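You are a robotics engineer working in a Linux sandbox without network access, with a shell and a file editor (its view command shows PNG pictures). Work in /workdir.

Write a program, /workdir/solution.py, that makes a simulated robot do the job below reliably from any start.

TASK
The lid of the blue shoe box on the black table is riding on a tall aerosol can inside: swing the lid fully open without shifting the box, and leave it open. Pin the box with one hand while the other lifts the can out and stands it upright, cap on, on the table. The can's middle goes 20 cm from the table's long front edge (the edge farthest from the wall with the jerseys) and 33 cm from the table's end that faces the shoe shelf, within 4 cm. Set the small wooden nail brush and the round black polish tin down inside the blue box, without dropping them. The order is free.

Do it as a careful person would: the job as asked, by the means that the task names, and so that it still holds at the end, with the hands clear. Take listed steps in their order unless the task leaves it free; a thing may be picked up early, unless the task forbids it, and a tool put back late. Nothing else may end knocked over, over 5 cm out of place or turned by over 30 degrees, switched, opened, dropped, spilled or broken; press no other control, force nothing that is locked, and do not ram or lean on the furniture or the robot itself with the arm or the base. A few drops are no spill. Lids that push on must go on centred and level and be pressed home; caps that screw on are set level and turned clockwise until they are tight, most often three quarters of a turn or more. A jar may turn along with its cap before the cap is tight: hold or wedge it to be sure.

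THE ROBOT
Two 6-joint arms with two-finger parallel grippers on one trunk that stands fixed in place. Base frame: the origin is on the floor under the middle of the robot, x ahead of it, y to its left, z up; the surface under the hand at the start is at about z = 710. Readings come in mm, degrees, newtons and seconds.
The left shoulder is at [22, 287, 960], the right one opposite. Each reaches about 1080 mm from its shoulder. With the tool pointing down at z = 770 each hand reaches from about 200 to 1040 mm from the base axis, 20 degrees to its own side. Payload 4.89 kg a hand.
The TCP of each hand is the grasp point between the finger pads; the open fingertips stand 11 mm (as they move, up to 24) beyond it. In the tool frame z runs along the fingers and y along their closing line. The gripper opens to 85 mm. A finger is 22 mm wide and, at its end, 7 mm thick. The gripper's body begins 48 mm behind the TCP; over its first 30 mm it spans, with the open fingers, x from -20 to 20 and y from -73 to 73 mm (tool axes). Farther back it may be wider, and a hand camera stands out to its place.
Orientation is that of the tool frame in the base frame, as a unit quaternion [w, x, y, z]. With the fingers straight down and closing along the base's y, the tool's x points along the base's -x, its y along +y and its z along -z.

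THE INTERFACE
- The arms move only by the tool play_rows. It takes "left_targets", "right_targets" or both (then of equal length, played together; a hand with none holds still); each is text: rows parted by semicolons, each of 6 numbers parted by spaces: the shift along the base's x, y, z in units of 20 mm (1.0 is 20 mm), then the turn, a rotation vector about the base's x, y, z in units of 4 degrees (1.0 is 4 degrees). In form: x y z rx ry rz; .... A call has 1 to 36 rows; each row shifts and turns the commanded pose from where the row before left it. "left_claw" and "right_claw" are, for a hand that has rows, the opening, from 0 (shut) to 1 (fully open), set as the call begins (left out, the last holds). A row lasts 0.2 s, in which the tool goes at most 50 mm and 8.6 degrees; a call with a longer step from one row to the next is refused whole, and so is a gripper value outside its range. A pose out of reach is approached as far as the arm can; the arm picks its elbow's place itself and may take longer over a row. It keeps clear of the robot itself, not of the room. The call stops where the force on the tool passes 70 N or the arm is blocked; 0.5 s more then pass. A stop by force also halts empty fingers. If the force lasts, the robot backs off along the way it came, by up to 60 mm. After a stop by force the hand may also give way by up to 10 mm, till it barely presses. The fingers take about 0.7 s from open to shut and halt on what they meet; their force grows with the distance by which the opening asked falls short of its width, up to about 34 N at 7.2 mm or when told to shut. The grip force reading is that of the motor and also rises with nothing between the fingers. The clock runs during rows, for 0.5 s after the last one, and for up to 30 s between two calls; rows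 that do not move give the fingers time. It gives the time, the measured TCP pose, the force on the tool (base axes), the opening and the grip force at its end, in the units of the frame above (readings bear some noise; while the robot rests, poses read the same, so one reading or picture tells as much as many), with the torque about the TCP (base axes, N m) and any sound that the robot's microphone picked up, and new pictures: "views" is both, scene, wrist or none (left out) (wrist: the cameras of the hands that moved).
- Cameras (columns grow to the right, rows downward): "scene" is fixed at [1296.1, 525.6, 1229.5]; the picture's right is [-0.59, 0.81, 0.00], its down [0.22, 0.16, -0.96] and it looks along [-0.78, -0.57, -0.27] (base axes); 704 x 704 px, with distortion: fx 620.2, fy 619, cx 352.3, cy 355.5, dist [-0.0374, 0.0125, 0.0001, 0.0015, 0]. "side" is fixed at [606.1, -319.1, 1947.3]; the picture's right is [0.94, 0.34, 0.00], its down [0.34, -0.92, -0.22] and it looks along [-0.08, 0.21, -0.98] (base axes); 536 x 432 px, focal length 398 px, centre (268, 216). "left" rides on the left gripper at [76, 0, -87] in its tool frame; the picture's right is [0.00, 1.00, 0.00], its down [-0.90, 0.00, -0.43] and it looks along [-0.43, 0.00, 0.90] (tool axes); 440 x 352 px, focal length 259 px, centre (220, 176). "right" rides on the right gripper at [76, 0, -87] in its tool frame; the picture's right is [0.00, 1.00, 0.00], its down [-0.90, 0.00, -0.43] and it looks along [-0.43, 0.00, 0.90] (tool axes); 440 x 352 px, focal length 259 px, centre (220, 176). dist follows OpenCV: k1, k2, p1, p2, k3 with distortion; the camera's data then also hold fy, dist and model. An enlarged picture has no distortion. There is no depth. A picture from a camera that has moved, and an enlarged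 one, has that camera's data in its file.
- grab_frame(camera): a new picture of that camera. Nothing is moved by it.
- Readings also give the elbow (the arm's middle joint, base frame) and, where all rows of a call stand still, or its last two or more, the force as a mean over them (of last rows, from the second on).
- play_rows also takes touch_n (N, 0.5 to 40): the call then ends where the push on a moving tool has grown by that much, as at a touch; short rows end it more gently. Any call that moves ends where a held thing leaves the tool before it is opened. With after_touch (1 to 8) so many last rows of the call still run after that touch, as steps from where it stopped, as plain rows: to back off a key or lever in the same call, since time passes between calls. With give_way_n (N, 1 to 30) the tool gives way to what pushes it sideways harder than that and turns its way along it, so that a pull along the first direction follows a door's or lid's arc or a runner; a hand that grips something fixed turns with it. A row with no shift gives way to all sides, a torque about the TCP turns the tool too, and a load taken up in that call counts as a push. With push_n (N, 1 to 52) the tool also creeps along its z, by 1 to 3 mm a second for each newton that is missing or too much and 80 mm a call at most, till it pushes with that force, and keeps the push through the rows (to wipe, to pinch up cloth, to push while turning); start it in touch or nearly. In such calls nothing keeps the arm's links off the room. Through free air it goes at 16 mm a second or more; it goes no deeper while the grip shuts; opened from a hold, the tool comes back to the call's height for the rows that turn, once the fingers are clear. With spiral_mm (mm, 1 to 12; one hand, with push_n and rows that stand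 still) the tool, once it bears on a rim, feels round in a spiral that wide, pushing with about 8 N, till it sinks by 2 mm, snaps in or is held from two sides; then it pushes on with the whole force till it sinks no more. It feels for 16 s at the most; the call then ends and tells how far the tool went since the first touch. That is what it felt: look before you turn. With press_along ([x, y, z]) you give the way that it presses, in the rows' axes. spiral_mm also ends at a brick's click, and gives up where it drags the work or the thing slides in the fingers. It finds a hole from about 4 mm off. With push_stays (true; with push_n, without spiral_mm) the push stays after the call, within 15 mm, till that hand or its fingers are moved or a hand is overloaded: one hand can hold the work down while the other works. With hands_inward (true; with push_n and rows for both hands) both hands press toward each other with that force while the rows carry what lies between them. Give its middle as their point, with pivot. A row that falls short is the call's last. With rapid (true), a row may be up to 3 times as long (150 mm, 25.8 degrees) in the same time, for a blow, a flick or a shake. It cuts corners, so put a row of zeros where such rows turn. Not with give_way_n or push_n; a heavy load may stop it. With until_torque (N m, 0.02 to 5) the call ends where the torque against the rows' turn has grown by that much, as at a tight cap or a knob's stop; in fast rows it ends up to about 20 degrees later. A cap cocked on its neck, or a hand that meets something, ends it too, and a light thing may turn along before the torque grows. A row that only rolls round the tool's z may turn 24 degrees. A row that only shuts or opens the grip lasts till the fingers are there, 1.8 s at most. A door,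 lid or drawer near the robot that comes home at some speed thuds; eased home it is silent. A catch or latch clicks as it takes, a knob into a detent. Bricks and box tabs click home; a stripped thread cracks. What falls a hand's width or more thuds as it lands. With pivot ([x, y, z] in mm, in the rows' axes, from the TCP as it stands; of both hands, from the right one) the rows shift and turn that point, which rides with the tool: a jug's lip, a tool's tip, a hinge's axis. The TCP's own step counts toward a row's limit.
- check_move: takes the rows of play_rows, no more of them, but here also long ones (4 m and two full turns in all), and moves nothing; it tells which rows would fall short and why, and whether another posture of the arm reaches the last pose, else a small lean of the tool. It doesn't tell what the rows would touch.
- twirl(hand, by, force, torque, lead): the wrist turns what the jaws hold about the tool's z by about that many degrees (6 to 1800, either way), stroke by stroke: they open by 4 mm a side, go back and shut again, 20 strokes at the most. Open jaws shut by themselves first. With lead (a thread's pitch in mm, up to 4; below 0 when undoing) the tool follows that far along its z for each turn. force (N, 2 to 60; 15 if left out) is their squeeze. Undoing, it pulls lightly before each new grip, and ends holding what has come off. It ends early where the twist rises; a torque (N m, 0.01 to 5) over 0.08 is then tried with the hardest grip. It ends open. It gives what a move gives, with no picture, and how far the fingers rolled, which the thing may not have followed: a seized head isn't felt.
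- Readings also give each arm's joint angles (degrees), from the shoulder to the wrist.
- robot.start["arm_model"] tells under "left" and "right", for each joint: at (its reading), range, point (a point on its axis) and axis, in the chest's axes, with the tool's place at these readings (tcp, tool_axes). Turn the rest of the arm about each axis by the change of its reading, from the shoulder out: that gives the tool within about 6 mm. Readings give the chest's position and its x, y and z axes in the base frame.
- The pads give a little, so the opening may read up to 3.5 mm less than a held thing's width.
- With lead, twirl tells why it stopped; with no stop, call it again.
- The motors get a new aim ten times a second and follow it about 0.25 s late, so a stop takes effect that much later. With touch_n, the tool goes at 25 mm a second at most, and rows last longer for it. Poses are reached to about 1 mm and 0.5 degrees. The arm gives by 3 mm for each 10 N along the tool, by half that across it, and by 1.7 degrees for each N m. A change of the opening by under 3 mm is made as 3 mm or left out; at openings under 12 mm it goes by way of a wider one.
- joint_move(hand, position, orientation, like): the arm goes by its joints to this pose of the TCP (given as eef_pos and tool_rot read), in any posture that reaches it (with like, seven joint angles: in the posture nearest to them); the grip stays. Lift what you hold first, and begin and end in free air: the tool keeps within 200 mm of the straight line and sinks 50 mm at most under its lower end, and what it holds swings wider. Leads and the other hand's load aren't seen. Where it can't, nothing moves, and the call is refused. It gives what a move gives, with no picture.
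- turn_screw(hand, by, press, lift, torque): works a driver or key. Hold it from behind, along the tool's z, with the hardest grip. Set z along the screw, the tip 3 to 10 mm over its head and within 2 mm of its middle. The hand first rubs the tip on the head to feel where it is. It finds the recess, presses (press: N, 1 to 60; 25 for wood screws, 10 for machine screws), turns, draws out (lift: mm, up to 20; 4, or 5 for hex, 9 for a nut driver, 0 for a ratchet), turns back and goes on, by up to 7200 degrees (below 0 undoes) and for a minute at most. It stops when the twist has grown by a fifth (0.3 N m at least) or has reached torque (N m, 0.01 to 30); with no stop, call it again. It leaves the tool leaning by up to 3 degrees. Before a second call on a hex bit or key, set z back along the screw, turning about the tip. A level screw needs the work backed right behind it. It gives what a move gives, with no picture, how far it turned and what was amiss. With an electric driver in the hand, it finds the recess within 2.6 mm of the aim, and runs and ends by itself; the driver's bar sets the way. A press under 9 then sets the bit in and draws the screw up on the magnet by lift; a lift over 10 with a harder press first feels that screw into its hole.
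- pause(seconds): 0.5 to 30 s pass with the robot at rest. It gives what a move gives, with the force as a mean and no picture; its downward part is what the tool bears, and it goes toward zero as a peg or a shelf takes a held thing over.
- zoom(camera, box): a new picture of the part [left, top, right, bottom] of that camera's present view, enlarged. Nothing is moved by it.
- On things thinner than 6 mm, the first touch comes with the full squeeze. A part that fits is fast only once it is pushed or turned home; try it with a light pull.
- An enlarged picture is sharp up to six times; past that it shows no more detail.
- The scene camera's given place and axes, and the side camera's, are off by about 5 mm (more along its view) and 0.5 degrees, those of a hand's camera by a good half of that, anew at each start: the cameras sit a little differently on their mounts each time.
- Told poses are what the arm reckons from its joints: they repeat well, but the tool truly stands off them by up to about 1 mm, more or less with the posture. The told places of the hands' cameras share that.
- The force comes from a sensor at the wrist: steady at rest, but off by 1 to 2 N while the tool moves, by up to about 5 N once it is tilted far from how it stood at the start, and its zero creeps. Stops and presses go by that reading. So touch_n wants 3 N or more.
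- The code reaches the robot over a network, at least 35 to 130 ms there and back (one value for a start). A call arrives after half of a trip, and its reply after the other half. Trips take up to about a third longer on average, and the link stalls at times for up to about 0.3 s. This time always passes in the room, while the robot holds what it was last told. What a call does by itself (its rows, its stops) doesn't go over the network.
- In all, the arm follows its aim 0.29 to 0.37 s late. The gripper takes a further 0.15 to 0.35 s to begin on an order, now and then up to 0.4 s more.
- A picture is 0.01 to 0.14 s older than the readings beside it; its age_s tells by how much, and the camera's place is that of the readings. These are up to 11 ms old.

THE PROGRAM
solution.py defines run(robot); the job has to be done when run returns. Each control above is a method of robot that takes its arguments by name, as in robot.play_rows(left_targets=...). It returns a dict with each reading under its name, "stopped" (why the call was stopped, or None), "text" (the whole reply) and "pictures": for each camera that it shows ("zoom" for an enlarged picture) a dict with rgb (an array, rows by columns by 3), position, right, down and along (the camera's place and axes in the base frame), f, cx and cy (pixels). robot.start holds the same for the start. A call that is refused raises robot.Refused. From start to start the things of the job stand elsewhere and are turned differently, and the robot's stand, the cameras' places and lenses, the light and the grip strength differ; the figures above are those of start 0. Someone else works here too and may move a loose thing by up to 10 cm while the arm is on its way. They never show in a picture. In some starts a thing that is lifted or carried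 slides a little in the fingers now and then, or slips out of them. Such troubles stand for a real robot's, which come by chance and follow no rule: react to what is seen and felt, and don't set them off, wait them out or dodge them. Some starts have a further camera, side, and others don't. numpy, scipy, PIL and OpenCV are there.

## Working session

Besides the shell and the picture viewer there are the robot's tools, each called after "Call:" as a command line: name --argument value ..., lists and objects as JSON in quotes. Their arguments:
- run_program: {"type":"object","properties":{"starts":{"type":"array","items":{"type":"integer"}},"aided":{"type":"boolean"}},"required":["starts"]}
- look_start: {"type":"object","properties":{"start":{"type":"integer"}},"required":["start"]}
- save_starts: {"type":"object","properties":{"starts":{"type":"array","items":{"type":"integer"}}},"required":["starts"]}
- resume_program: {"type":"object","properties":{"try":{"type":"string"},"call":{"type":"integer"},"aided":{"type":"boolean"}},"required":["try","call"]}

Start 0 reads:
t: 0.0
left_eef_pos: [442.9, 170.0, 1241.4]
left_tool_rot: [0.0, 0.0, 1.0, 0.0]
left_ft_force: [0.0, 0.0, 0.0]
left_torque: [0.0, 0.0, 0.0]
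left_gripper_width: 85.2
left_gripper_force: 0.1
left_joint angles: [16.1, -5.6, 0.0, 80.7, 75.1, 90.0, 16.1]
left_elbow: [18.0, 425.0, 1383.1]
right_eef_pos: [352.1, -162.9, 1299.8]
right_tool_rot: [0.0, 0.0, 1.0, 0.001]
right_ft_force: [0.0, 0.0, 0.0]
right_torque: [0.0, 0.0, 0.0]
right_gripper_width: 85.2
right_gripper_force: 0.0
right_joint angles: [21.1, -12.2, 0.0, 77.1, 64.9, 89.9, 21.2]
right_elbow: [-26.0, -445.9, 1375.0]
chest position: [-0.0, 0.1, 960.1]
chest axes: [[1.0, 0.0, 0.0], [0.0, 1.0, 0.0], [0.0, 0.0, 1.0]]
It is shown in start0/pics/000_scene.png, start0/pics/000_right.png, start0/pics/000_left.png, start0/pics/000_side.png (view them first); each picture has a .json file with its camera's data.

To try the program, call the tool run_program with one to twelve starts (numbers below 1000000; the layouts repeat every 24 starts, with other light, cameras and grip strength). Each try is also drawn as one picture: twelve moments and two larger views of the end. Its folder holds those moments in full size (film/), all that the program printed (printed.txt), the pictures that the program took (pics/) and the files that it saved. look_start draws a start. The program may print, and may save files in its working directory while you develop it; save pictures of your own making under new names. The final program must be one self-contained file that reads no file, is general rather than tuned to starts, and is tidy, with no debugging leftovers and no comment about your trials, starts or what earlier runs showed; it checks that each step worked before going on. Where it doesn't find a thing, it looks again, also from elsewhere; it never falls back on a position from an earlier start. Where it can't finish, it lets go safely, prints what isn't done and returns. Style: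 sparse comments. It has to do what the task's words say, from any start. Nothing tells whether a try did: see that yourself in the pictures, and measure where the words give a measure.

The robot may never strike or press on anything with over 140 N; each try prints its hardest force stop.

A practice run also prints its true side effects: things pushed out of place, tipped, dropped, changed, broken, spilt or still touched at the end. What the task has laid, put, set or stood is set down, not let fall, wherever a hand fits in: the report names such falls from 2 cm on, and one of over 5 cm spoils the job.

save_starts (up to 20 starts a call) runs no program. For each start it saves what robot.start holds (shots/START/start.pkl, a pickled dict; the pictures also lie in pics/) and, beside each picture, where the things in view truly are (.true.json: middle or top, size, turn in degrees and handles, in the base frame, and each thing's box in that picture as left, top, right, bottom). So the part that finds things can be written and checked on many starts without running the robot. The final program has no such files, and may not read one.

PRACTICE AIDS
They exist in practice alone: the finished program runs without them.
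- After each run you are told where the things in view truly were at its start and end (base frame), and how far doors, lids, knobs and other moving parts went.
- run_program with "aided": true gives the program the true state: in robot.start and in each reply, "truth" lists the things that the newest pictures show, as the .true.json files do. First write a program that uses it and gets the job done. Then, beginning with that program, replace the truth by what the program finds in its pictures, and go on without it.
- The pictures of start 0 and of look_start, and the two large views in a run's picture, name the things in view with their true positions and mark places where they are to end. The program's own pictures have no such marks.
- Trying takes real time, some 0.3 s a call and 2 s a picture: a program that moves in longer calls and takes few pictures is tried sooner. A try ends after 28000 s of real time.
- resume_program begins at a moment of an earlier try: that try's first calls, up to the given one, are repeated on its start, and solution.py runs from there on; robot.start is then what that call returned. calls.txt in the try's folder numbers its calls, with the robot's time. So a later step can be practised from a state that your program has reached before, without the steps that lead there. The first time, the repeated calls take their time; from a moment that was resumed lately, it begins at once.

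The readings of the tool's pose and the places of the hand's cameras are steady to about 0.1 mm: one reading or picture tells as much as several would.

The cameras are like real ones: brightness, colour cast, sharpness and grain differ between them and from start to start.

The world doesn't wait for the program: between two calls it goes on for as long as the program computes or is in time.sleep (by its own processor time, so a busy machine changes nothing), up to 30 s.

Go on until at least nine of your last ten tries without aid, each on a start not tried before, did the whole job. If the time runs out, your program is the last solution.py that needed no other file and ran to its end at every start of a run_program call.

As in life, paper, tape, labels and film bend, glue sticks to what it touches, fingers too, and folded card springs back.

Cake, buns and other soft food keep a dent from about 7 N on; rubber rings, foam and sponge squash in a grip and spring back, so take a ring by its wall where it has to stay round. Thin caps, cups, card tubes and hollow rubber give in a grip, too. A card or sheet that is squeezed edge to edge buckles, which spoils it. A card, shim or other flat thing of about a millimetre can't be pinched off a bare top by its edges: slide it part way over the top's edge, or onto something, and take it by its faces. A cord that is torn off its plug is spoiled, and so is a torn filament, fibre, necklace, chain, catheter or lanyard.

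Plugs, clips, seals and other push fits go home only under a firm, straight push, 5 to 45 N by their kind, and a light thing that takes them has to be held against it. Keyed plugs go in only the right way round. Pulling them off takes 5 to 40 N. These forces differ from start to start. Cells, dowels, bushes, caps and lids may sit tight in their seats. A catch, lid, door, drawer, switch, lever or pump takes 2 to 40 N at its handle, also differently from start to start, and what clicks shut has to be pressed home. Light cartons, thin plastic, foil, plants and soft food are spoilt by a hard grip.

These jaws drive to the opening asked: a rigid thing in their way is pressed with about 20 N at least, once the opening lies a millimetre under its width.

```bash
cd /workdir; ls -laR . | head -50; cat start0/pics/*.json; nproc; free -g; python3 -c "import cv2, scipy, numpy; print(cv2.__version__, scipy.__version__, numpy.__version__)"; pip list 2>/dev/null
```

```text
.:
total 16
drwxr-xr-x  4 agent agent 4096 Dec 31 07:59 .
drwxr-xr-x 22 root  root  4096 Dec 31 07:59 ..
drwxr-xr-x  2 agent agent 4096 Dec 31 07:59 pics
drwxr-xr-x  3 agent agent 4096 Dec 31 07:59 start0

./pics:
total 8
drwxr-xr-x 2 agent agent 4096 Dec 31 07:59 .
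drwxr-xr-x 4 agent agent 4096 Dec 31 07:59 ..

./start0:
total 12
drwxr-xr-x 3 agent agent 4096 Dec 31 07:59 .
drwxr-xr-x 4 agent agent 4096 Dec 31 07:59 ..
drwxr-xr-x 2 agent agent 4096 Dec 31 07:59 pics

./start0/pics:
total 1356
drwxr-xr-x 2 agent agent   4096 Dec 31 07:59 .
drwxr-xr-x 3 agent agent   4096 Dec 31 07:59 ..
-rw-r--r-- 1 agent agent    194 Jan  1  1970 000_left.json
-rw-r--r-- 1 agent agent 217472 Jan  1  1970 000_left.png
-rw-r--r-- 1 agent agent    194 Jan  1  1970 000_right.json
-rw-r--r-- 1 agent agent 186028 Jan  1  1970 000_right.png
-rw-r--r-- 1 agent agent    275 Jan  1  1970 000_scene.json
-rw-r--r-- 1 agent agent 617746 Jan  1  1970 000_scene.png
-rw-r--r-- 1 agent agent    196 Jan  1  1970 000_side.json
-rw-r--r-- 1 agent agent 331906 Jan  1  1970 000_side.png
{"position": [366.3, 170.4, 1328.4], "right": [-0.0002, 1.0, 0.0008], "down": [0.9034, -0.0001, 0.4289], "along": [0.4289, 0.0008, -0.9034], "f": 258.7, "cx": 220.0, "cy": 176.0, "age_s": 0.023}{"position": [275.8, -163.7, 1385.7], "right": [0.0007, 1.0, 0.0024], "down": [0.9029, -0.0017, 0.4298], "along": [0.4298, 0.0019, -0.9029], "f": 258.7, "cx": 220.0, "cy": 176.0, "age_s": 0.019}{"position": [1296.1, 525.6, 1229.5], "right": [-0.5922, 0.8058, 0.0], "down": [0.2156, 0.1585, -0.9635], "along": [-0.7764, -0.5706, -0.2676], "f": 620.2, "cx": 352.3, "cy": 355.5, "fy": 619.0, "dist": [-0.0374, 0.0125, 0.0001, 0.0015, 0], "model": "radial", "age_s": 0.113}{"position": [606.1, -319.1, 1947.3], "right": [0.9387, 0.3447, 0.0], "down": [0.3361, -0.9154, -0.2215], "along": [-0.0764, 0.2079, -0.9752], "f": 397.8, "cx": 268.0, "cy": 216.0, "age_s": 0.078}2
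               total        used        free      shared  buff/cache   available
Mem:               3           0           3           0           0           3
Swap:              0           0           0
4.12.0 1.16.1 2.3.5
```

View /workdir/start0/pics/000_scene.png

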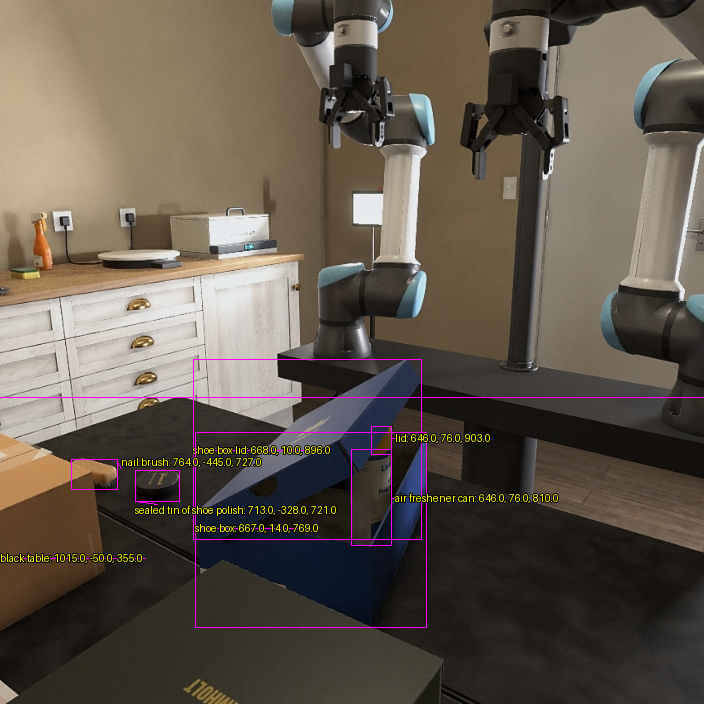

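View /workdir/start0/pics/000_side.png

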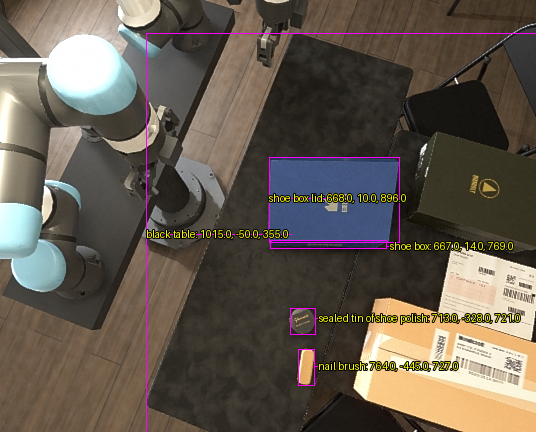

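View /workdir/start0/pics/000_left.png

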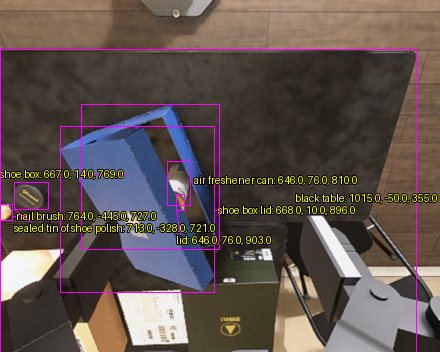

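View /workdir/start0/pics/000_right.png

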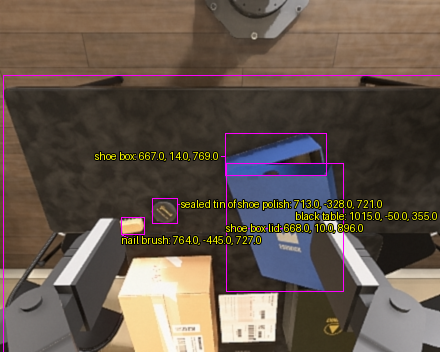

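Call:
save_starts --starts '[0,1,2,3,4,5,6,7,8,9,10,11]'

```text
shots/0: start.pkl, pics/000_scene.true.json, pics/000_right.true.json, pics/000_left.true.json, pics/000_side.true.json
shots/1: start.pkl, pics/000_scene.true.json, pics/000_right.true.json, pics/000_left.true.json, pics/000_side.true.json
shots/2: start.pkl, pics/000_scene.true.json, pics/000_right.true.json, pics/000_left.true.json, pics/000_side.true.json
shots/3: start.pkl, pics/000_scene.true.json, pics/000_right.true.json, pics/000_left.true.json, pics/000_side.true.json
shots/4: start.pkl, pics/000_scene.true.json, pics/000_right.true.json, pics/000_left.true.json, pics/000_side.true.json
shots/5: start.pkl, pics/000_scene.true.json, pics/000_right.true.json, pics/000_left.true.json, pics/000_side.true.json
shots/6: start.pkl, pics/000_scene.true.json, pics/000_right.true.json, pics/000_left.true.json, pics/000_side.true.json
shots/7: start.pkl, pics/000_scene.true.json, pics/000_right.true.json, pics/000_left.true.json, pics/000_side.true.json
shots/8: start.pkl, pics/000_scene.true.json, pics/000_right.true.json, pics/000_left.true.json, pics/000_side.true.json
shots/9: start.pkl, pics/000_scene.true.json, pics/000_right.true.json, pics/000_left.true.json, pics/000_side.true.json
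shots/10: start.pkl, pics/000_scene.true.json, pics/000_right.true.json, pics/000_left.true.json, pics/000_side.true.json
shots/11: start.pkl, pics/000_scene.true.json, pics/000_right.true.json, pics/000_left.true.json, pics/000_side.true.json
```

Call:
look_start --start 1

```text
t: 0.0
left_eef_pos: [379.8, 77.1, 1264.6]
left_tool_rot: [0.0, -0.001, 1.0, -0.002]
left_ft_force: [0.0, 0.0, 0.0]
left_torque: [0.0, 0.0, 0.0]
left_gripper_width: 85.1
left_gripper_force: 0.0
left_joint angles: [30.3, -3.2, 0.0, 75.1, 71.9, 89.9, 30.4]
left_elbow: [36.1, 425.9, 1384.0]
right_eef_pos: [508.8, -334.2, 1227.0]
right_tool_rot: [0.0, 0.0, 1.0, 0.0]
right_ft_force: [0.0, 0.0, 0.0]
right_torque: [0.0, 0.0, 0.0]
right_gripper_width: 85.1
right_gripper_force: 0.1
right_joint angles: [-6.2, -6.2, 0.0, 83.4, 77.3, 90.0, -6.2]
right_elbow: [14.9, -407.8, 1383.1]
chest position: [-0.1, 0.1, 959.8]
chest axes: [[1.0, -0.0002, 0.0], [0.0002, 1.0, 0.0], [0.0, 0.0, 1.0]]
pictures: runs/002_start1/pics/000_scene.png, runs/002_start1/pics/000_right.png, runs/002_start1/pics/000_left.png, runs/002_start1/pics/000_side.png
```

Call:
save_starts --starts '[12,13,14,15,16,17,18,19,20,21,22,23]'

```text
shots/12: start.pkl, pics/000_scene.true.json, pics/000_right.true.json, pics/000_left.true.json, pics/000_side.true.json
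shots/13: start.pkl, pics/000_scene.true.json, pics/000_right.true.json, pics/000_left.true.json, pics/000_side.true.json
shots/14: start.pkl, pics/000_scene.true.json, pics/000_right.true.json, pics/000_left.true.json, pics/000_side.true.json
shots/15: start.pkl, pics/000_scene.true.json, pics/000_right.true.json, pics/000_left.true.json, pics/000_side.true.json
shots/16: start.pkl, pics/000_scene.true.json, pics/000_right.true.json, pics/000_left.true.json, pics/000_side.true.json
shots/17: start.pkl, pics/000_scene.true.json, pics/000_right.true.json, pics/000_left.true.json, pics/000_side.true.json
shots/18: start.pkl, pics/000_scene.true.json, pics/000_right.true.json, pics/000_left.true.json, pics/000_side.true.json
shots/19: start.pkl, pics/000_scene.true.json, pics/000_right.true.json, pics/000_left.true.json, pics/000_side.true.json
shots/20: start.pkl, pics/000_scene.true.json, pics/000_right.true.json, pics/000_left.true.json, pics/000_side.true.json
shots/21: start.pkl, pics/000_scene.true.json, pics/000_right.true.json, pics/000_left.true.json, pics/000_side.true.json
shots/22: start.pkl, pics/000_scene.true.json, pics/000_right.true.json, pics/000_left.true.json, pics/000_side.true.json
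shots/23: start.pkl, pics/000_scene.true.json, pics/000_right.true.json, pics/000_left.true.json, pics/000_side.true.json
```

```bash
cd /workdir; for c in scene side left right; do echo $c; cat shots/0/pics/000_$c.true.json; echo; done; python3 -c "
import pickle
d=pickle.load(open('shots/0/start.pkl','rb'))
for k,v in d.items():
    if k!='pictures': print(k,v)
for k,v in d['pictures'].items(): print(k,{a:(b if a!='rgb' else b.shape) for a,b in v.items()})
"
```

```text
scene
{"time_s": 0.0, "things": [{"name": "shoe box lid", "centre": [668.0, 10.0, 896.0], "handles": [[635.0, 107.0, 925.0], [808.0, 124.0, 899.0]], "moves": "turns", "axis": [0.95, 0.32, 0.0], "pivot": [704.0, -93.0, 830.0], "now": 33.3, "shut_open": [0.0, 165.0], "box": [193, 359, 421, 539]}, {"name": "shoe box", "centre": [667.0, 14.0, 769.0], "size": [226.0, 332.0, 119.0], "yaw": 109.0, "tilt": 0, "foot_top_z": [710.0, 829.0], "box": [195, 432, 426, 627]}, {"name": "air freshener can", "centre": [646.0, 76.0, 810.0], "size": [57.0, 57.0, 195.0], "yaw": -161.0, "tilt": 0, "foot_top_z": [713.0, 908.0], "box": [351, 449, 391, 545]}, {"name": "black table", "centre": [1015.0, -50.0, 355.0], "size": [1316.0, 1312.0, 710.0], "yaw": -90.0, "tilt": 0, "foot_top_z": [0.0, 710.0], "box": [-9, 397, 716, 715]}, {"name": "nail brush", "centre": [764.0, -445.0, 727.0], "size": [95.0, 36.0, 34.0], "yaw": -80.0, "tilt": 0, "foot_top_z": [710.0, 744.0], "box": [71, 459, 117, 489]}, {"name": "sealed tin of shoe polish", "centre": [713.0, -328.0, 721.0], "size": [74.0, 74.0, 23.0], "yaw": 40.0, "tilt": 0, "foot_top_z": [710.0, 733.0], "box": [135, 470, 179, 501]}, {"name": "lid", "centre": [646.0, 76.0, 903.0], "size": [57.0, 57.0, 52.0], "yaw": -161.0, "tilt": 0, "foot_top_z": [877.0, 929.0], "box": [371, 426, 391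, 454]}]}
side
{"time_s": 0.0, "things": [{"name": "shoe box lid", "centre": [668.0, 10.0, 896.0], "handles": [[635.0, 107.0, 925.0], [808.0, 124.0, 899.0]], "moves": "turns", "axis": [0.95, 0.32, 0.0], "pivot": [704.0, -93.0, 830.0], "now": 33.3, "shut_open": [0.0, 165.0], "box": [269, 157, 399, 242]}, {"name": "shoe box", "centre": [667.0, 14.0, 769.0], "size": [226.0, 332.0, 119.0], "yaw": 109.0, "tilt": 0, "foot_top_z": [710.0, 829.0], "box": [270, 240, 386, 248]}, {"name": "air freshener can", "centre": [646.0, 76.0, 810.0], "size": [57.0, 57.0, 195.0], "yaw": -161.0, "tilt": 0, "foot_top_z": [713.0, 908.0]}, {"name": "black table", "centre": [1015.0, -50.0, 355.0], "size": [1316.0, 1312.0, 710.0], "yaw": -90.0, "tilt": 0, "foot_top_z": [0.0, 710.0], "box": [146, 33, 536, 432]}, {"name": "nail brush", "centre": [764.0, -445.0, 727.0], "size": [95.0, 36.0, 34.0], "yaw": -80.0, "tilt": 0, "foot_top_z": [710.0, 744.0], "box": [298, 349, 314, 385]}, {"name": "sealed tin of shoe polish", "centre": [713.0, -328.0, 721.0], "size": [74.0, 74.0, 23.0], "yaw": 40.0, "tilt": 0, "foot_top_z": [710.0, 733.0], "box": [290, 308, 315, 334]}, {"name": "lid", "centre": [646.0, 76.0, 903.0], "size": [57.0, 57.0, 52.0], "yaw": -161.0, "tilt": 0, "foot_top_z": [877.0, 929.0]}]}
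left
{"time_s": 0.0, "things": [{"name": "shoe box lid", "centre": [668.0, 10.0, 896.0], "handles": [[635.0, 107.0, 925.0], [808.0, 124.0, 899.0]], "moves": "turns", "axis": [0.95, 0.32, 0.0], "pivot": [704.0, -93.0, 830.0], "now": 33.3, "shut_open": [0.0, 165.0], "box": [60, 126, 214, 292]}, {"name": "shoe box", "centre": [667.0, 14.0, 769.0], "size": [226.0, 332.0, 119.0], "yaw": 109.0, "tilt": 0, "foot_top_z": [710.0, 829.0], "box": [81, 104, 219, 249]}, {"name": "air freshener can", "centre": [646.0, 76.0, 810.0], "size": [57.0, 57.0, 195.0], "yaw": -161.0, "tilt": 0, "foot_top_z": [713.0, 908.0], "box": [167, 161, 190, 205]}, {"name": "black table", "centre": [1015.0, -50.0, 355.0], "size": [1316.0, 1312.0, 710.0], "yaw": -90.0, "tilt": 0, "foot_top_z": [0.0, 710.0], "box": [0, 49, 416, 352]}, {"name": "nail brush", "centre": [764.0, -445.0, 727.0], "size": [95.0, 36.0, 34.0], "yaw": -80.0, "tilt": 0, "foot_top_z": [710.0, 744.0], "box": [0, 204, 12, 220]}, {"name": "sealed tin of shoe polish", "centre": [713.0, -328.0, 721.0], "size": [74.0, 74.0, 23.0], "yaw": 40.0, "tilt": 0, "foot_top_z": [710.0, 733.0], "box": [14, 182, 48, 209]}, {"name": "lid", "centre": [646.0, 76.0, 903.0], "size": [57.0, 57.0, 52.0], "yaw": -161.0, "tilt": 0, "foot_top_z": [877.0, 929.0], "box": [176, 194, 184, 210]}]}
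right
{"time_s": 0.0, "things": [{"name": "shoe box lid", "centre": [668.0, 10.0, 896.0], "handles": [[635.0, 107.0, 925.0], [808.0, 124.0, 899.0]], "moves": "turns", "axis": [0.95, 0.32, 0.0], "pivot": [704.0, -93.0, 830.0], "now": 33.3, "shut_open": [0.0, 165.0], "box": [226, 163, 343, 291]}, {"name": "shoe box", "centre": [667.0, 14.0, 769.0], "size": [226.0, 332.0, 119.0], "yaw": 109.0, "tilt": 0, "foot_top_z": [710.0, 829.0], "box": [225, 133, 326, 175]}, {"name": "air freshener can", "centre": [646.0, 76.0, 810.0], "size": [57.0, 57.0, 195.0], "yaw": -161.0, "tilt": 0, "foot_top_z": [713.0, 908.0]}, {"name": "black table", "centre": [1015.0, -50.0, 355.0], "size": [1316.0, 1312.0, 710.0], "yaw": -90.0, "tilt": 0, "foot_top_z": [0.0, 710.0], "box": [3, 75, 440, 352]}, {"name": "nail brush", "centre": [764.0, -445.0, 727.0], "size": [95.0, 36.0, 34.0], "yaw": -80.0, "tilt": 0, "foot_top_z": [710.0, 744.0], "box": [121, 217, 144, 234]}, {"name": "sealed tin of shoe polish", "centre": [713.0, -328.0, 721.0], "size": [74.0, 74.0, 23.0], "yaw": 40.0, "tilt": 0, "foot_top_z": [710.0, 733.0], "box": [152, 198, 177, 223]}, {"name": "lid", "centre": [646.0, 76.0, 903.0], "size": [57.0, 57.0, 52.0], "yaw": -161.0, "tilt": 0, "foot_top_z": [877.0, 929.0]}]}
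stopped None
text t: 0.0
left_eef_pos: [442.9, 170.0, 1241.4]
left_tool_rot: [0.0, 0.0, 1.0, 0.0]
left_ft_force: [0.0, 0.0, 0.0]
left_torque: [0.0, 0.0, 0.0]
left_gripper_width: 85.2
left_gripper_force: 0.1
left_joint angles: [16.1, -5.6, 0.0, 80.7, 75.1, 90.0, 16.1]
left_elbow: [18.0, 425.0, 1383.1]
right_eef_pos: [352.1, -162.9, 1299.8]
right_tool_rot: [0.0, 0.0, 1.0, 0.001]
right_ft_force: [0.0, 0.0, 0.0]
right_torque: [0.0, 0.0, 0.0]
right_gripper_width: 85.2
right_gripper_force: 0.0
right_joint angles: [21.1, -12.2, 0.0, 77.1, 64.9, 89.9, 21.2]
right_elbow: [-26.0, -445.9, 1375.0]
chest position: [-0.0, 0.1, 960.1]
chest axes: [[1.0, 0.0, 0.0], [0.0, 1.0, 0.0], [0.0, 0.0, 1.0]]
t 0.0
left_eef_pos [442.9, 170.0, 1241.4]
left_tool_rot [0.0, 0.0, 1.0, 0.0]
left_ft_force [0.0, 0.0, 0.0]
left_torque [0.0, 0.0, 0.0]
left_gripper_width 85.2
left_gripper_force 0.1
left_joint angles [16.1, -5.6, 0.0, 80.7, 75.1, 90.0, 16.1]
left_elbow [18.0, 425.0, 1383.1]
right_eef_pos [352.1, -162.9, 1299.8]
right_tool_rot [0.0, 0.0, 1.0, 0.001]
right_ft_force [0.0, 0.0, 0.0]
right_torque [0.0, 0.0, 0.0]
right_gripper_width 85.2
right_gripper_force 0.0
right_joint angles [21.1, -12.2, 0.0, 77.1, 64.9, 89.9, 21.2]
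right_elbow [-26.0, -445.9, 1375.0]
chest position [-0.0, 0.1, 960.1]
chest axes [[1.0, 0.0, 0.0], [0.0, 1.0, 0.0], [0.0, 0.0, 1.0]]
arm_model {'left': {'at': [16.12, -5.6, 0.0, 80.73, 75.08, 90.01, 16.12], 'range': [[-170.0, 170.0], [-95.0, 112.0], [0.0, 0.0], [2.0, 164.0], [-66.0, 273.0], [-170.0, 170.0], [-175.0, 175.0]], 'point': [[60.0, 420.0, 0.0], [21.7, 287.4, 0.0], [21.7, 287.4, 0.0], [18.2, 424.8, 423.0], [382.2, 319.6, 523.6], [346.9, 197.6, 523.6], [442.9, 169.9, 423.5]], 'axis': [[0.0, 0.0, -1.0], [0.2776, 0.9607, 0.0], [0.0, 0.0, 0.0], [0.2776, 0.9607, 0.0], [-0.2776, -0.9607, 0.0], [0.9607, -0.2776, -0.0009], [0.0008, -0.0005, 1.0]], 'slides': [False, False, False, False, False, False, False], 'tcp': [442.8, 170.0, 281.5], 'tool_axes': [[-1.0, -0.0001, 0.0008], [-0.0001, 1.0, 0.0005], [-0.0008, 0.0005, -1.0]]}, 'right': {'at': [21.13, -12.21, 0.0, 77.1, 64.92, 89.89, 21.16], 'range': [[-170.0, 170.0], [-95.0, 112.0], [0.0, 0.0], [2.0, 164.0], [-66.0, 273.0], [-170.0, 170.0], [-175.0, 175.0]], 'point': [[60.0, -420.0, 0.0], [10.3, -291.3, 0.0], [10.3, -291.3, 0.0], [-26.4, -445.9, 415.4], [304.7, -317.9, 581.8], [258.9, -199.5, 581.8], [352.2, -163.2, 481.8]], 'axis': [[0.0, 0.0, 1.0], [-0.3604, 0.9328, 0.0], [0.0, 0.0, 0.0], [-0.3604, 0.9328, 0.0], [0.3604, -0.9328, 0.0], [-0.9328, -0.3604, -0.0006], [-0.0001, 0.0021, -1.0]], 'slides': [False, False, False, False, False, False, False], 'tcp': [352.2, -162.9, 339.8], 'tool_axes': [[-1.0, 0.0006, 0.0001], [0.0006, 1.0, 0.0021], [-0.0001, 0.0021, -1.0]]}}
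scene {'position': array([1296.1,  525.6, 1229.5]), 'right': array([-0.5922,  0.8058,  0.    ]), 'down': array([ 0.2156,  0.1585, -0.9635]), 'along': array([-0.7764, -0.5706, -0.2676]), 'f': 620.2, 'cx': 352.3, 'cy': 355.5, 'fy': 619.0, 'dist': array([-0.0374,  0.0125,  0.0001,  0.0015,  0.    ]), 'model': 'radial', 'age_s': 0.113, 'rgb': (704, 704, 3)}
right {'position': array([ 275.8, -163.7, 1385.7]), 'right': array([7.0e-04, 1.0e+00, 2.4e-03]), 'down': array([ 0.9029, -0.0017,  0.4298]), 'along': array([ 0.4298,  0.0019, -0.9029]), 'f': 258.7, 'cx': 220.0, 'cy': 176.0, 'age_s': 0.019, 'rgb': (352, 440, 3)}
left {'position': array([ 366.3,  170.4, 1328.4]), 'right': array([-2.e-04,  1.e+00,  8.e-04]), 'down': array([ 9.034e-01, -1.000e-04,  4.289e-01]), 'along': array([ 4.289e-01,  8.000e-04, -9.034e-01]), 'f': 258.7, 'cx': 220.0, 'cy': 176.0, 'age_s': 0.023, 'rgb': (352, 440, 3)}
side {'position': array([ 606.1, -319.1, 1947.3]), 'right': array([0.9387, 0.3447, 0.    ]), 'down': array([ 0.3361, -0.9154, -0.2215]), 'along': array([-0.0764,  0.2079, -0.9752]), 'f': 397.8, 'cx': 268.0, 'cy': 216.0, 'age_s': 0.078, 'rgb': (432, 536, 3)}
```

```bash
cd /workdir; mkdir -p dev; cat > dev/tr.py <<'E'
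import json,glob,pickle,numpy as np
def truth(s):
    T={}
    for f in sorted(glob.glob(f'/workdir/shots/{s}/pics/*.true.json')):
        for t in json.load(open(f))['things']: T.setdefault(t['name'],t)
    return T
def start(s): return pickle.load(open(f'/workdir/shots/{s}/start.pkl','rb'))
E
cd dev; python3 -c "
from tr import *
for s in range(24):
    T=truth(s); d=start(s)
    print('==',s,list(d['pictures']),d['left_eef_pos'],d['right_eef_pos'],d['chest position'], 'scene',d['pictures']['scene']['position'],d['pictures']['scene']['along'],d['pictures']['scene']['f'],d['pictures']['left']['f'])
    for n,t in T.items():
        if n=='shoe box lid': print('   ',n,t['centre'],t['axis'],t['pivot'],t['now'],t['shut_open'],t['handles'])
        else: print('   ',n,t['centre'],t['size'],t['yaw'],t['tilt'],t['foot_top_z'])
"
```

```text
== 0 ['scene', 'right', 'left', 'side'] [442.9, 170.0, 1241.4] [352.1, -162.9, 1299.8] [-0.0, 0.1, 960.1] scene [1296.1  525.6 1229.5] [-0.7764 -0.5706 -0.2676] 620.2 258.7
    shoe box lid [668.0, 10.0, 896.0] [0.95, 0.32, 0.0] [704.0, -93.0, 830.0] 33.3 [0.0, 165.0] [[635.0, 107.0, 925.0], [808.0, 124.0, 899.0]]
    shoe box [667.0, 14.0, 769.0] [226.0, 332.0, 119.0] 109.0 0 [710.0, 829.0]
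    air freshener can [646.0, 76.0, 810.0] [57.0, 57.0, 195.0] -161.0 0 [713.0, 908.0]
    black table [1015.0, -50.0, 355.0] [1316.0, 1312.0, 710.0] -90.0 0 [0.0, 710.0]
    nail brush [764.0, -445.0, 727.0] [95.0, 36.0, 34.0] -80.0 0 [710.0, 744.0]
    sealed tin of shoe polish [713.0, -328.0, 721.0] [74.0, 74.0, 23.0] 40.0 0 [710.0, 733.0]
    lid [646.0, 76.0, 903.0] [57.0, 57.0, 52.0] -161.0 0 [877.0, 929.0]
== 1 ['scene', 'right', 'left', 'side'] [379.8, 77.1, 1264.6] [508.8, -334.2, 1227.0] [-0.1, 0.1, 959.8] scene [1419.5  479.7 1813.5] [-0.6708 -0.4071 -0.6199] 787.5 258.7
    shoe box lid [612.0, -34.0, 896.0] [0.96, -0.27, 0.0] [583.0, -139.0, 830.0] 33.3 [0.0, 165.0] [[639.0, 65.0, 925.0], [791.0, -20.0, 899.0]]
    shoe box [613.0, -30.0, 769.0] [226.0, 332.0, 119.0] 74.0 0 [710.0, 829.0]
    air freshener can [630.0, 33.0, 810.0] [57.0, 57.0, 195.0] 164.0 0 [713.0, 908.0]
    black table [1015.0, -50.0, 355.0] [1316.0, 1312.0, 710.0] -90.0 0 [0.0, 710.0]
    nail brush [738.0, -307.0, 727.0] [95.0, 36.0, 34.0] 169.0 0 [710.0, 744.0]Traceback (most recent call last):
  File "<string>", line 8, in <module>
    else: print('   ',n,t['centre'],t['size'],t['yaw'],t['tilt'],t['foot_top_z'])
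                        ~^^^^^^^^^^
KeyError: 'centre'
```

```bash
cd /workdir/dev; python3 -c "
from tr import *
import cv2
for cam,sz in (('scene',(400,400)),('left',(440,352)),('right',(440,352))):
  for h in range(2):
    ims=[]
    for s in range(h*12,h*12+12):
        im=cv2.resize(start(s)['pictures'][cam]['rgb'],sz,interpolation=cv2.INTER_AREA).copy()
        cv2.putText(im,str(s),(5,25),0,0.9,(255,255,0),2); ims.append(im)
    M=np.vstack([np.hstack(ims[i*4:i*4+4]) for i in range(3)])
    cv2.imwrite(f'm_{cam}{h}.png',M[...,::-1])
"
```

```text
(no output)
```

```bash
cd /workdir/dev; cat ../shots/1/pics/000_left.true.json; echo; cat > tr.py <<'E'
import json,glob,pickle,numpy as np
def truth(s):
    T={}
    for f in sorted(glob.glob(f'/workdir/shots/{s}/pics/*.true.json')):
        for t in json.load(open(f))['things']:
            if 'centre' in t: T.setdefault(t['name'],t)
    return T
def start(s): return pickle.load(open(f'/workdir/shots/{s}/start.pkl','rb'))
E
python3 -c "
from tr import *
for s in range(24):
    T=truth(s); d=start(s)
    print('==',s,len(d['pictures']),d['left_eef_pos'],d['right_eef_pos'],d['chest position'][2], 'scene',d['pictures']['scene']['position'])
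    o=''
    for n,t in T.items():
        if n=='shoe box lid': o+=f\" lid {t['now']} piv{t['pivot']}\"
        elif n=='lid': continue
        else: o+=f\" | {n.split()[-1]} {[int(v) for v in t['centre']]} {int(t['yaw'])}\"
    print('   ',o)
print({(n,tuple(t.get('size',[]))) for s in range(24) for n,t in truth(s).items()})
"
```

```text
{"time_s": 0.0, "things": [{"name": "shoe box lid", "centre": [612.0, -34.0, 896.0], "handles": [[639.0, 65.0, 925.0], [791.0, -20.0, 899.0]], "moves": "turns", "axis": [0.96, -0.27, 0.0], "pivot": [583.0, -139.0, 830.0], "now": 33.3, "shut_open": [0.0, 165.0], "box": [120, 113, 238, 300]}, {"name": "shoe box", "centre": [613.0, -30.0, 769.0], "size": [226.0, 332.0, 119.0], "yaw": 74.0, "tilt": 0, "foot_top_z": [710.0, 829.0], "box": [136, 105, 241, 161]}, {"name": "air freshener can", "centre": [630.0, 33.0, 810.0], "size": [57.0, 57.0, 195.0], "yaw": 164.0, "tilt": 0, "foot_top_z": [713.0, 908.0]}, {"name": "black table", "centre": [1015.0, -50.0, 355.0], "size": [1316.0, 1312.0, 710.0], "yaw": -90.0, "tilt": 0, "foot_top_z": [0.0, 710.0], "box": [0, 69, 440, 352]}, {"name": "nail brush", "centre": [738.0, -307.0, 727.0], "size": [95.0, 36.0, 34.0], "yaw": 169.0, "tilt": 0, "foot_top_z": [710.0, 744.0], "box": [77, 203, 93, 228]}, {"name": "blue shoe box", "top": [613.0, -30.0, 713.0], "size": [220.0, 326.0], "yaw": 74.0}, {"name": "sealed tin of shoe polish", "centre": [711.0, -464.0, 721.0], "size": [74.0, 74.0, 23.0], "yaw": 58.0, "tilt": 0, "foot_top_z": [710.0, 733.0], "box": [14, 195, 46, 221]}, {"name": "lid", "centre": [630.0, 33.0, 903.0], "size": [57.0, 57.0, 52.0], "yaw": 164.0, "tilt": 0, "foot_top_z": [877.0, 929.0]}]}
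== 0 4 [442.9, 170.0, 1241.4] [352.1, -162.9, 1299.8] 960.1 scene [1296.1  525.6 1229.5]
     lid 33.3 piv[704.0, -93.0, 830.0] | box [667, 14, 769] 109 | can [646, 76, 810] -161 | table [1015, -50, 355] -90 | brush [764, -445, 727] -80 | polish [713, -328, 721] 40
== 1 4 [379.8, 77.1, 1264.6] [508.8, -334.2, 1227.0] 959.8 scene [1419.5  479.7 1813.5]
     lid 33.3 piv[583.0, -139.0, 830.0] | box [613, -30, 769] 74 | can [630, 33, 810] 164 | table [1015, -50, 355] -90 | brush [738, -307, 727] 169 | polish [711, -464, 721] 58
== 2 4 [506.6, 241.1, 1211.2] [365.0, -132.0, 1267.4] 960.0 scene [  22.8 -707.5 1175.9]
     lid 33.3 piv[785.0, 31.0, 830.0] | box [686, 86, 769] 151 | can [629, 118, 810] -119 | table [1015, 50, 355] -90 | brush [637, -185, 727] 145 | polish [689, -354, 721] 177
== 3 4 [363.3, 137.1, 1261.8] [476.6, -294.8, 1263.5] 960.0 scene [1108.6 -273.  1758.6]
     lid 33.3 piv[584.0, -4.0, 830.0] | box [696, 8, 769] 6 | can [761, 15, 810] 96 | table [1065, -50, 355] -90 | brush [782, -251, 727] 61 | polish [731, -444, 721] 57
== 4 4 [441.4, 174.1, 1222.8] [444.2, -165.2, 1246.9] 959.9 scene [1304.8  795.9 1626.8]
     lid 33.3 piv[674.0, -34.0, 830.0] | box [696, 77, 769] 79 | can [708, 141, 810] 169 | table [1015, 0, 355] -90 | brush [665, -415, 727] -68 | polish [678, -235, 721] -34
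== 5 4 [434.8, 190.0, 1229.8] [352.4, -162.9, 1280.8] 959.8 scene [1124.8  495.6 1373.7]
     lid 33.3 piv[528.0, 18.0, 830.0] | box [638, 45, 769] 14 | can [701, 60, 810] 104 | table [1015, -50, 355] -90 | brush [639, -465, 727] 145 | polish [642, -303, 721] -6
== 6 4 [347.6, 172.1, 1285.1] [441.6, -174.4, 1243.4] 960.0 scene [  264.7 -1265.5  1290.2]
     lid 33.3 piv[716.0, 51.0, 830.0] | box [604, 63, 769] 174 | can [539, 69, 810] -96 | table [965, 0, 355] -90 | brush [596, -378, 727] 57 | polish [626, -262, 721] 133
== 7 4 [348.0, 172.0, 1285.3] [447.7, -156.6, 1236.0] 960.0 scene [ 350.6 -899.3 1192.1]
     lid 33.3 piv[821.0, 125.0, 830.0] | box [710, 148, 769] 168 | can [646, 161, 810] -102 | table [1065, 50, 355] -90 | brush [686, -167, 727] 178 | polish [787, -374, 721] 19
== 8 4 [365.5, 130.8, 1266.5] [423.4, -213.7, 1273.6] 959.8 scene [ 346.8 -701.2 1575.7]
     lid 33.3 piv[843.0, 72.0, 830.0] | box [736, 37, 769] -162 | can [674, 16, 810] -72 | table [1065, 0, 355] -90 | brush [811, -235, 727] -149 | polish [768, -377, 721] 87
== 9 4 [496.0, 260.8, 1243.4] [459.3, -118.1, 1207.0] 960.0 scene [1116.3  552.1 1314. ]
     lid 33.3 piv[548.0, 99.0, 830.0] | box [661, 105, 769] 3 | can [726, 108, 810] 93 | table [1015, 0, 355] -90 | brush [729, -256, 727] -158 | polish [649, -352, 721] -103
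== 10 4 [513.8, 223.1, 1213.5] [430.0, -200.6, 1272.1] 960.0 scene [ 517.  -313.6 1916. ]
     lid 33.3 piv[819.0, 31.0, 830.0] | box [710, 3, 769] -166 | can [647, -13, 810] -76 | table [1015, -50, 355] -90 | brush [760, -419, 727] 91 | polish [650, -405, 721] 66
== 11 4 [489.3, 273.6, 1249.4] [349.8, -167.3, 1278.1] 959.9 scene [1204.3  186.6 1530.9]
     lid 33.3 piv[517.0, 85.0, 830.0] | box [625, 52, 769] -17 | can [687, 33, 810] 73 | table [1015, 0, 355] -90 | brush [760, -255, 727] -88 | polish [617, -368, 721] -32
== 12 4 [520.9, 207.6, 1213.8] [454.0, -135.5, 1196.7] 960.1 scene [ 185.2 -708.  1319.3]
     lid 33.3 piv[792.0, 81.0, 830.0] | box [687, 39, 769] -158 | can [627, 15, 810] -68 | table [1065, 0, 355] -90 | brush [880, -261, 727] -141 | polish [710, -287, 721] 79
== 13 4 [418.2, 223.7, 1253.6] [458.2, -121.4, 1221.4] 959.9 scene [1201.2 -300.7 1419.7]
     lid 33.3 piv[582.0, 62.0, 830.0] | box [695, 58, 769] -2 | can [760, 56, 810] 88 | table [965, 0, 355] -90 | brush [580, -218, 727] -169 | polish [718, -184, 721] -100
== 14 4 [369.4, 118.8, 1276.5] [495.4, -262.4, 1247.9] 960.1 scene [ 232.3 -877.5 1350.5]
     lid 33.3 piv[823.0, 13.0, 830.0] | box [711, 29, 769] 172 | can [647, 38, 810] -98 | table [1015, 0, 355] -90 | brush [849, -251, 727] 95 | polish [685, -423, 721] -132
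== 15 4 [360.5, 143.9, 1299.9] [486.3, -278.2, 1222.6] 959.9 scene [1277.1  808.7 1740.8]
     lid 33.3 piv[656.0, -69.0, 830.0] | box [763, -32, 769] 19 | can [824, -11, 810] 109 | table [1065, 0, 355] -90 | brush [863, -311, 727] 176 | polish [675, -370, 721] -129
== 16 4 [353.1, 160.6, 1300.7] [439.4, -179.1, 1235.8] 960.1 scene [ 215.  -887.3 1172.6]
     lid 33.3 piv[787.0, 13.0, 830.0] | box [690, 71, 769] 149 | can [634, 104, 810] -121 | table [1015, 0, 355] -90 | brush [629, -214, 727] 165 | polish [692, -386, 721] -135
== 17 4 [501.3, 250.9, 1203.7] [511.7, -229.8, 1192.8] 960.0 scene [1027.3  488.6 1561.1]
     lid 33.3 piv[569.0, -61.0, 830.0] | box [622, 39, 769] 62 | can [653, 96, 810] 152 | table [1015, -50, 355] -90 | brush [796, -281, 727] 81 | polish [707, -294, 721] 62
== 18 4 [510.6, 350.9, 1233.1] [455.2, -134.7, 1196.3] 960.0 scene [1149.4 -732.7 1810.3]
     lid 33.3 piv[559.0, 144.0, 830.0] | box [666, 108, 769] -19 | can [728, 87, 810] 71 | table [1015, 50, 355] -90 | brush [833, -203, 727] -97 | polish [661, -234, 721] 8
== 19 4 [510.9, 230.8, 1226.8] [448.5, -154.9, 1216.6] 960.0 scene [ 579.9  834.8 1449.5]
     lid 33.3 piv[608.0, -10.0, 830.0] | box [670, 84, 769] 57 | can [706, 138, 810] 147 | table [1065, 50, 355] -90 | brush [815, -379, 727] 92 | polish [688, -212, 721] 67
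== 20 4 [429.4, 201.4, 1235.6] [428.6, -203.3, 1248.2] 960.1 scene [-196.2 -993.6 1303.4]
     lid 33.3 piv[749.0, -10.0, 830.0] | box [648, 40, 769] 154 | can [590, 69, 810] -116 | table [1015, 0, 355] -90 | brush [692, -235, 727] 14 | polish [623, -389, 721] -98
== 21 4 [377.7, 88.8, 1241.8] [355.7, -157.5, 1277.9] 960.0 scene [ 283.1 -763.2 1474.9]
     lid 33.3 piv[653.0, 39.0, 830.0] | box [673, -72, 769] -80 | can [685, -136, 810] 10 | table [1065, -50, 355] -90 | brush [750, -288, 727] 28 | polish [695, -381, 721] -87
== 22 4 [360.5, 144.1, 1269.8] [523.1, -201.1, 1205.0] 960.1 scene [1374.9 -676.1 1725. ]
     lid 33.3 piv[577.0, 37.0, 830.0] | box [690, 32, 769] -3 | can [755, 29, 810] 87 | table [1015, 0, 355] -90 | brush [811, -252, 727] -72 | polish [723, -352, 721] -92
== 23 4 [454.2, 135.6, 1200.2] [495.5, -261.1, 1235.1] 960.0 scene [ 982.2 -555.  1638.5]
     lid 33.3 piv[563.0, -26.0, 830.0] | box [676, -33, 769] -3 | can [741, -37, 810] 87 | table [1015, 0, 355] -90 | brush [721, -386, 727] -161 | polish [678, -268, 721] -164
{('air freshener can', (57.0, 57.0, 195.0)), ('shoe box lid', ()), ('lid', (57.0, 57.0, 52.0)), ('black table', (1316.0, 1312.0, 710.0)), ('nail brush', (95.0, 36.0, 34.0)), ('shoe box', (226.0, 332.0, 119.0)), ('sealed tin of shoe polish', (74.0, 74.0, 23.0))}
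```

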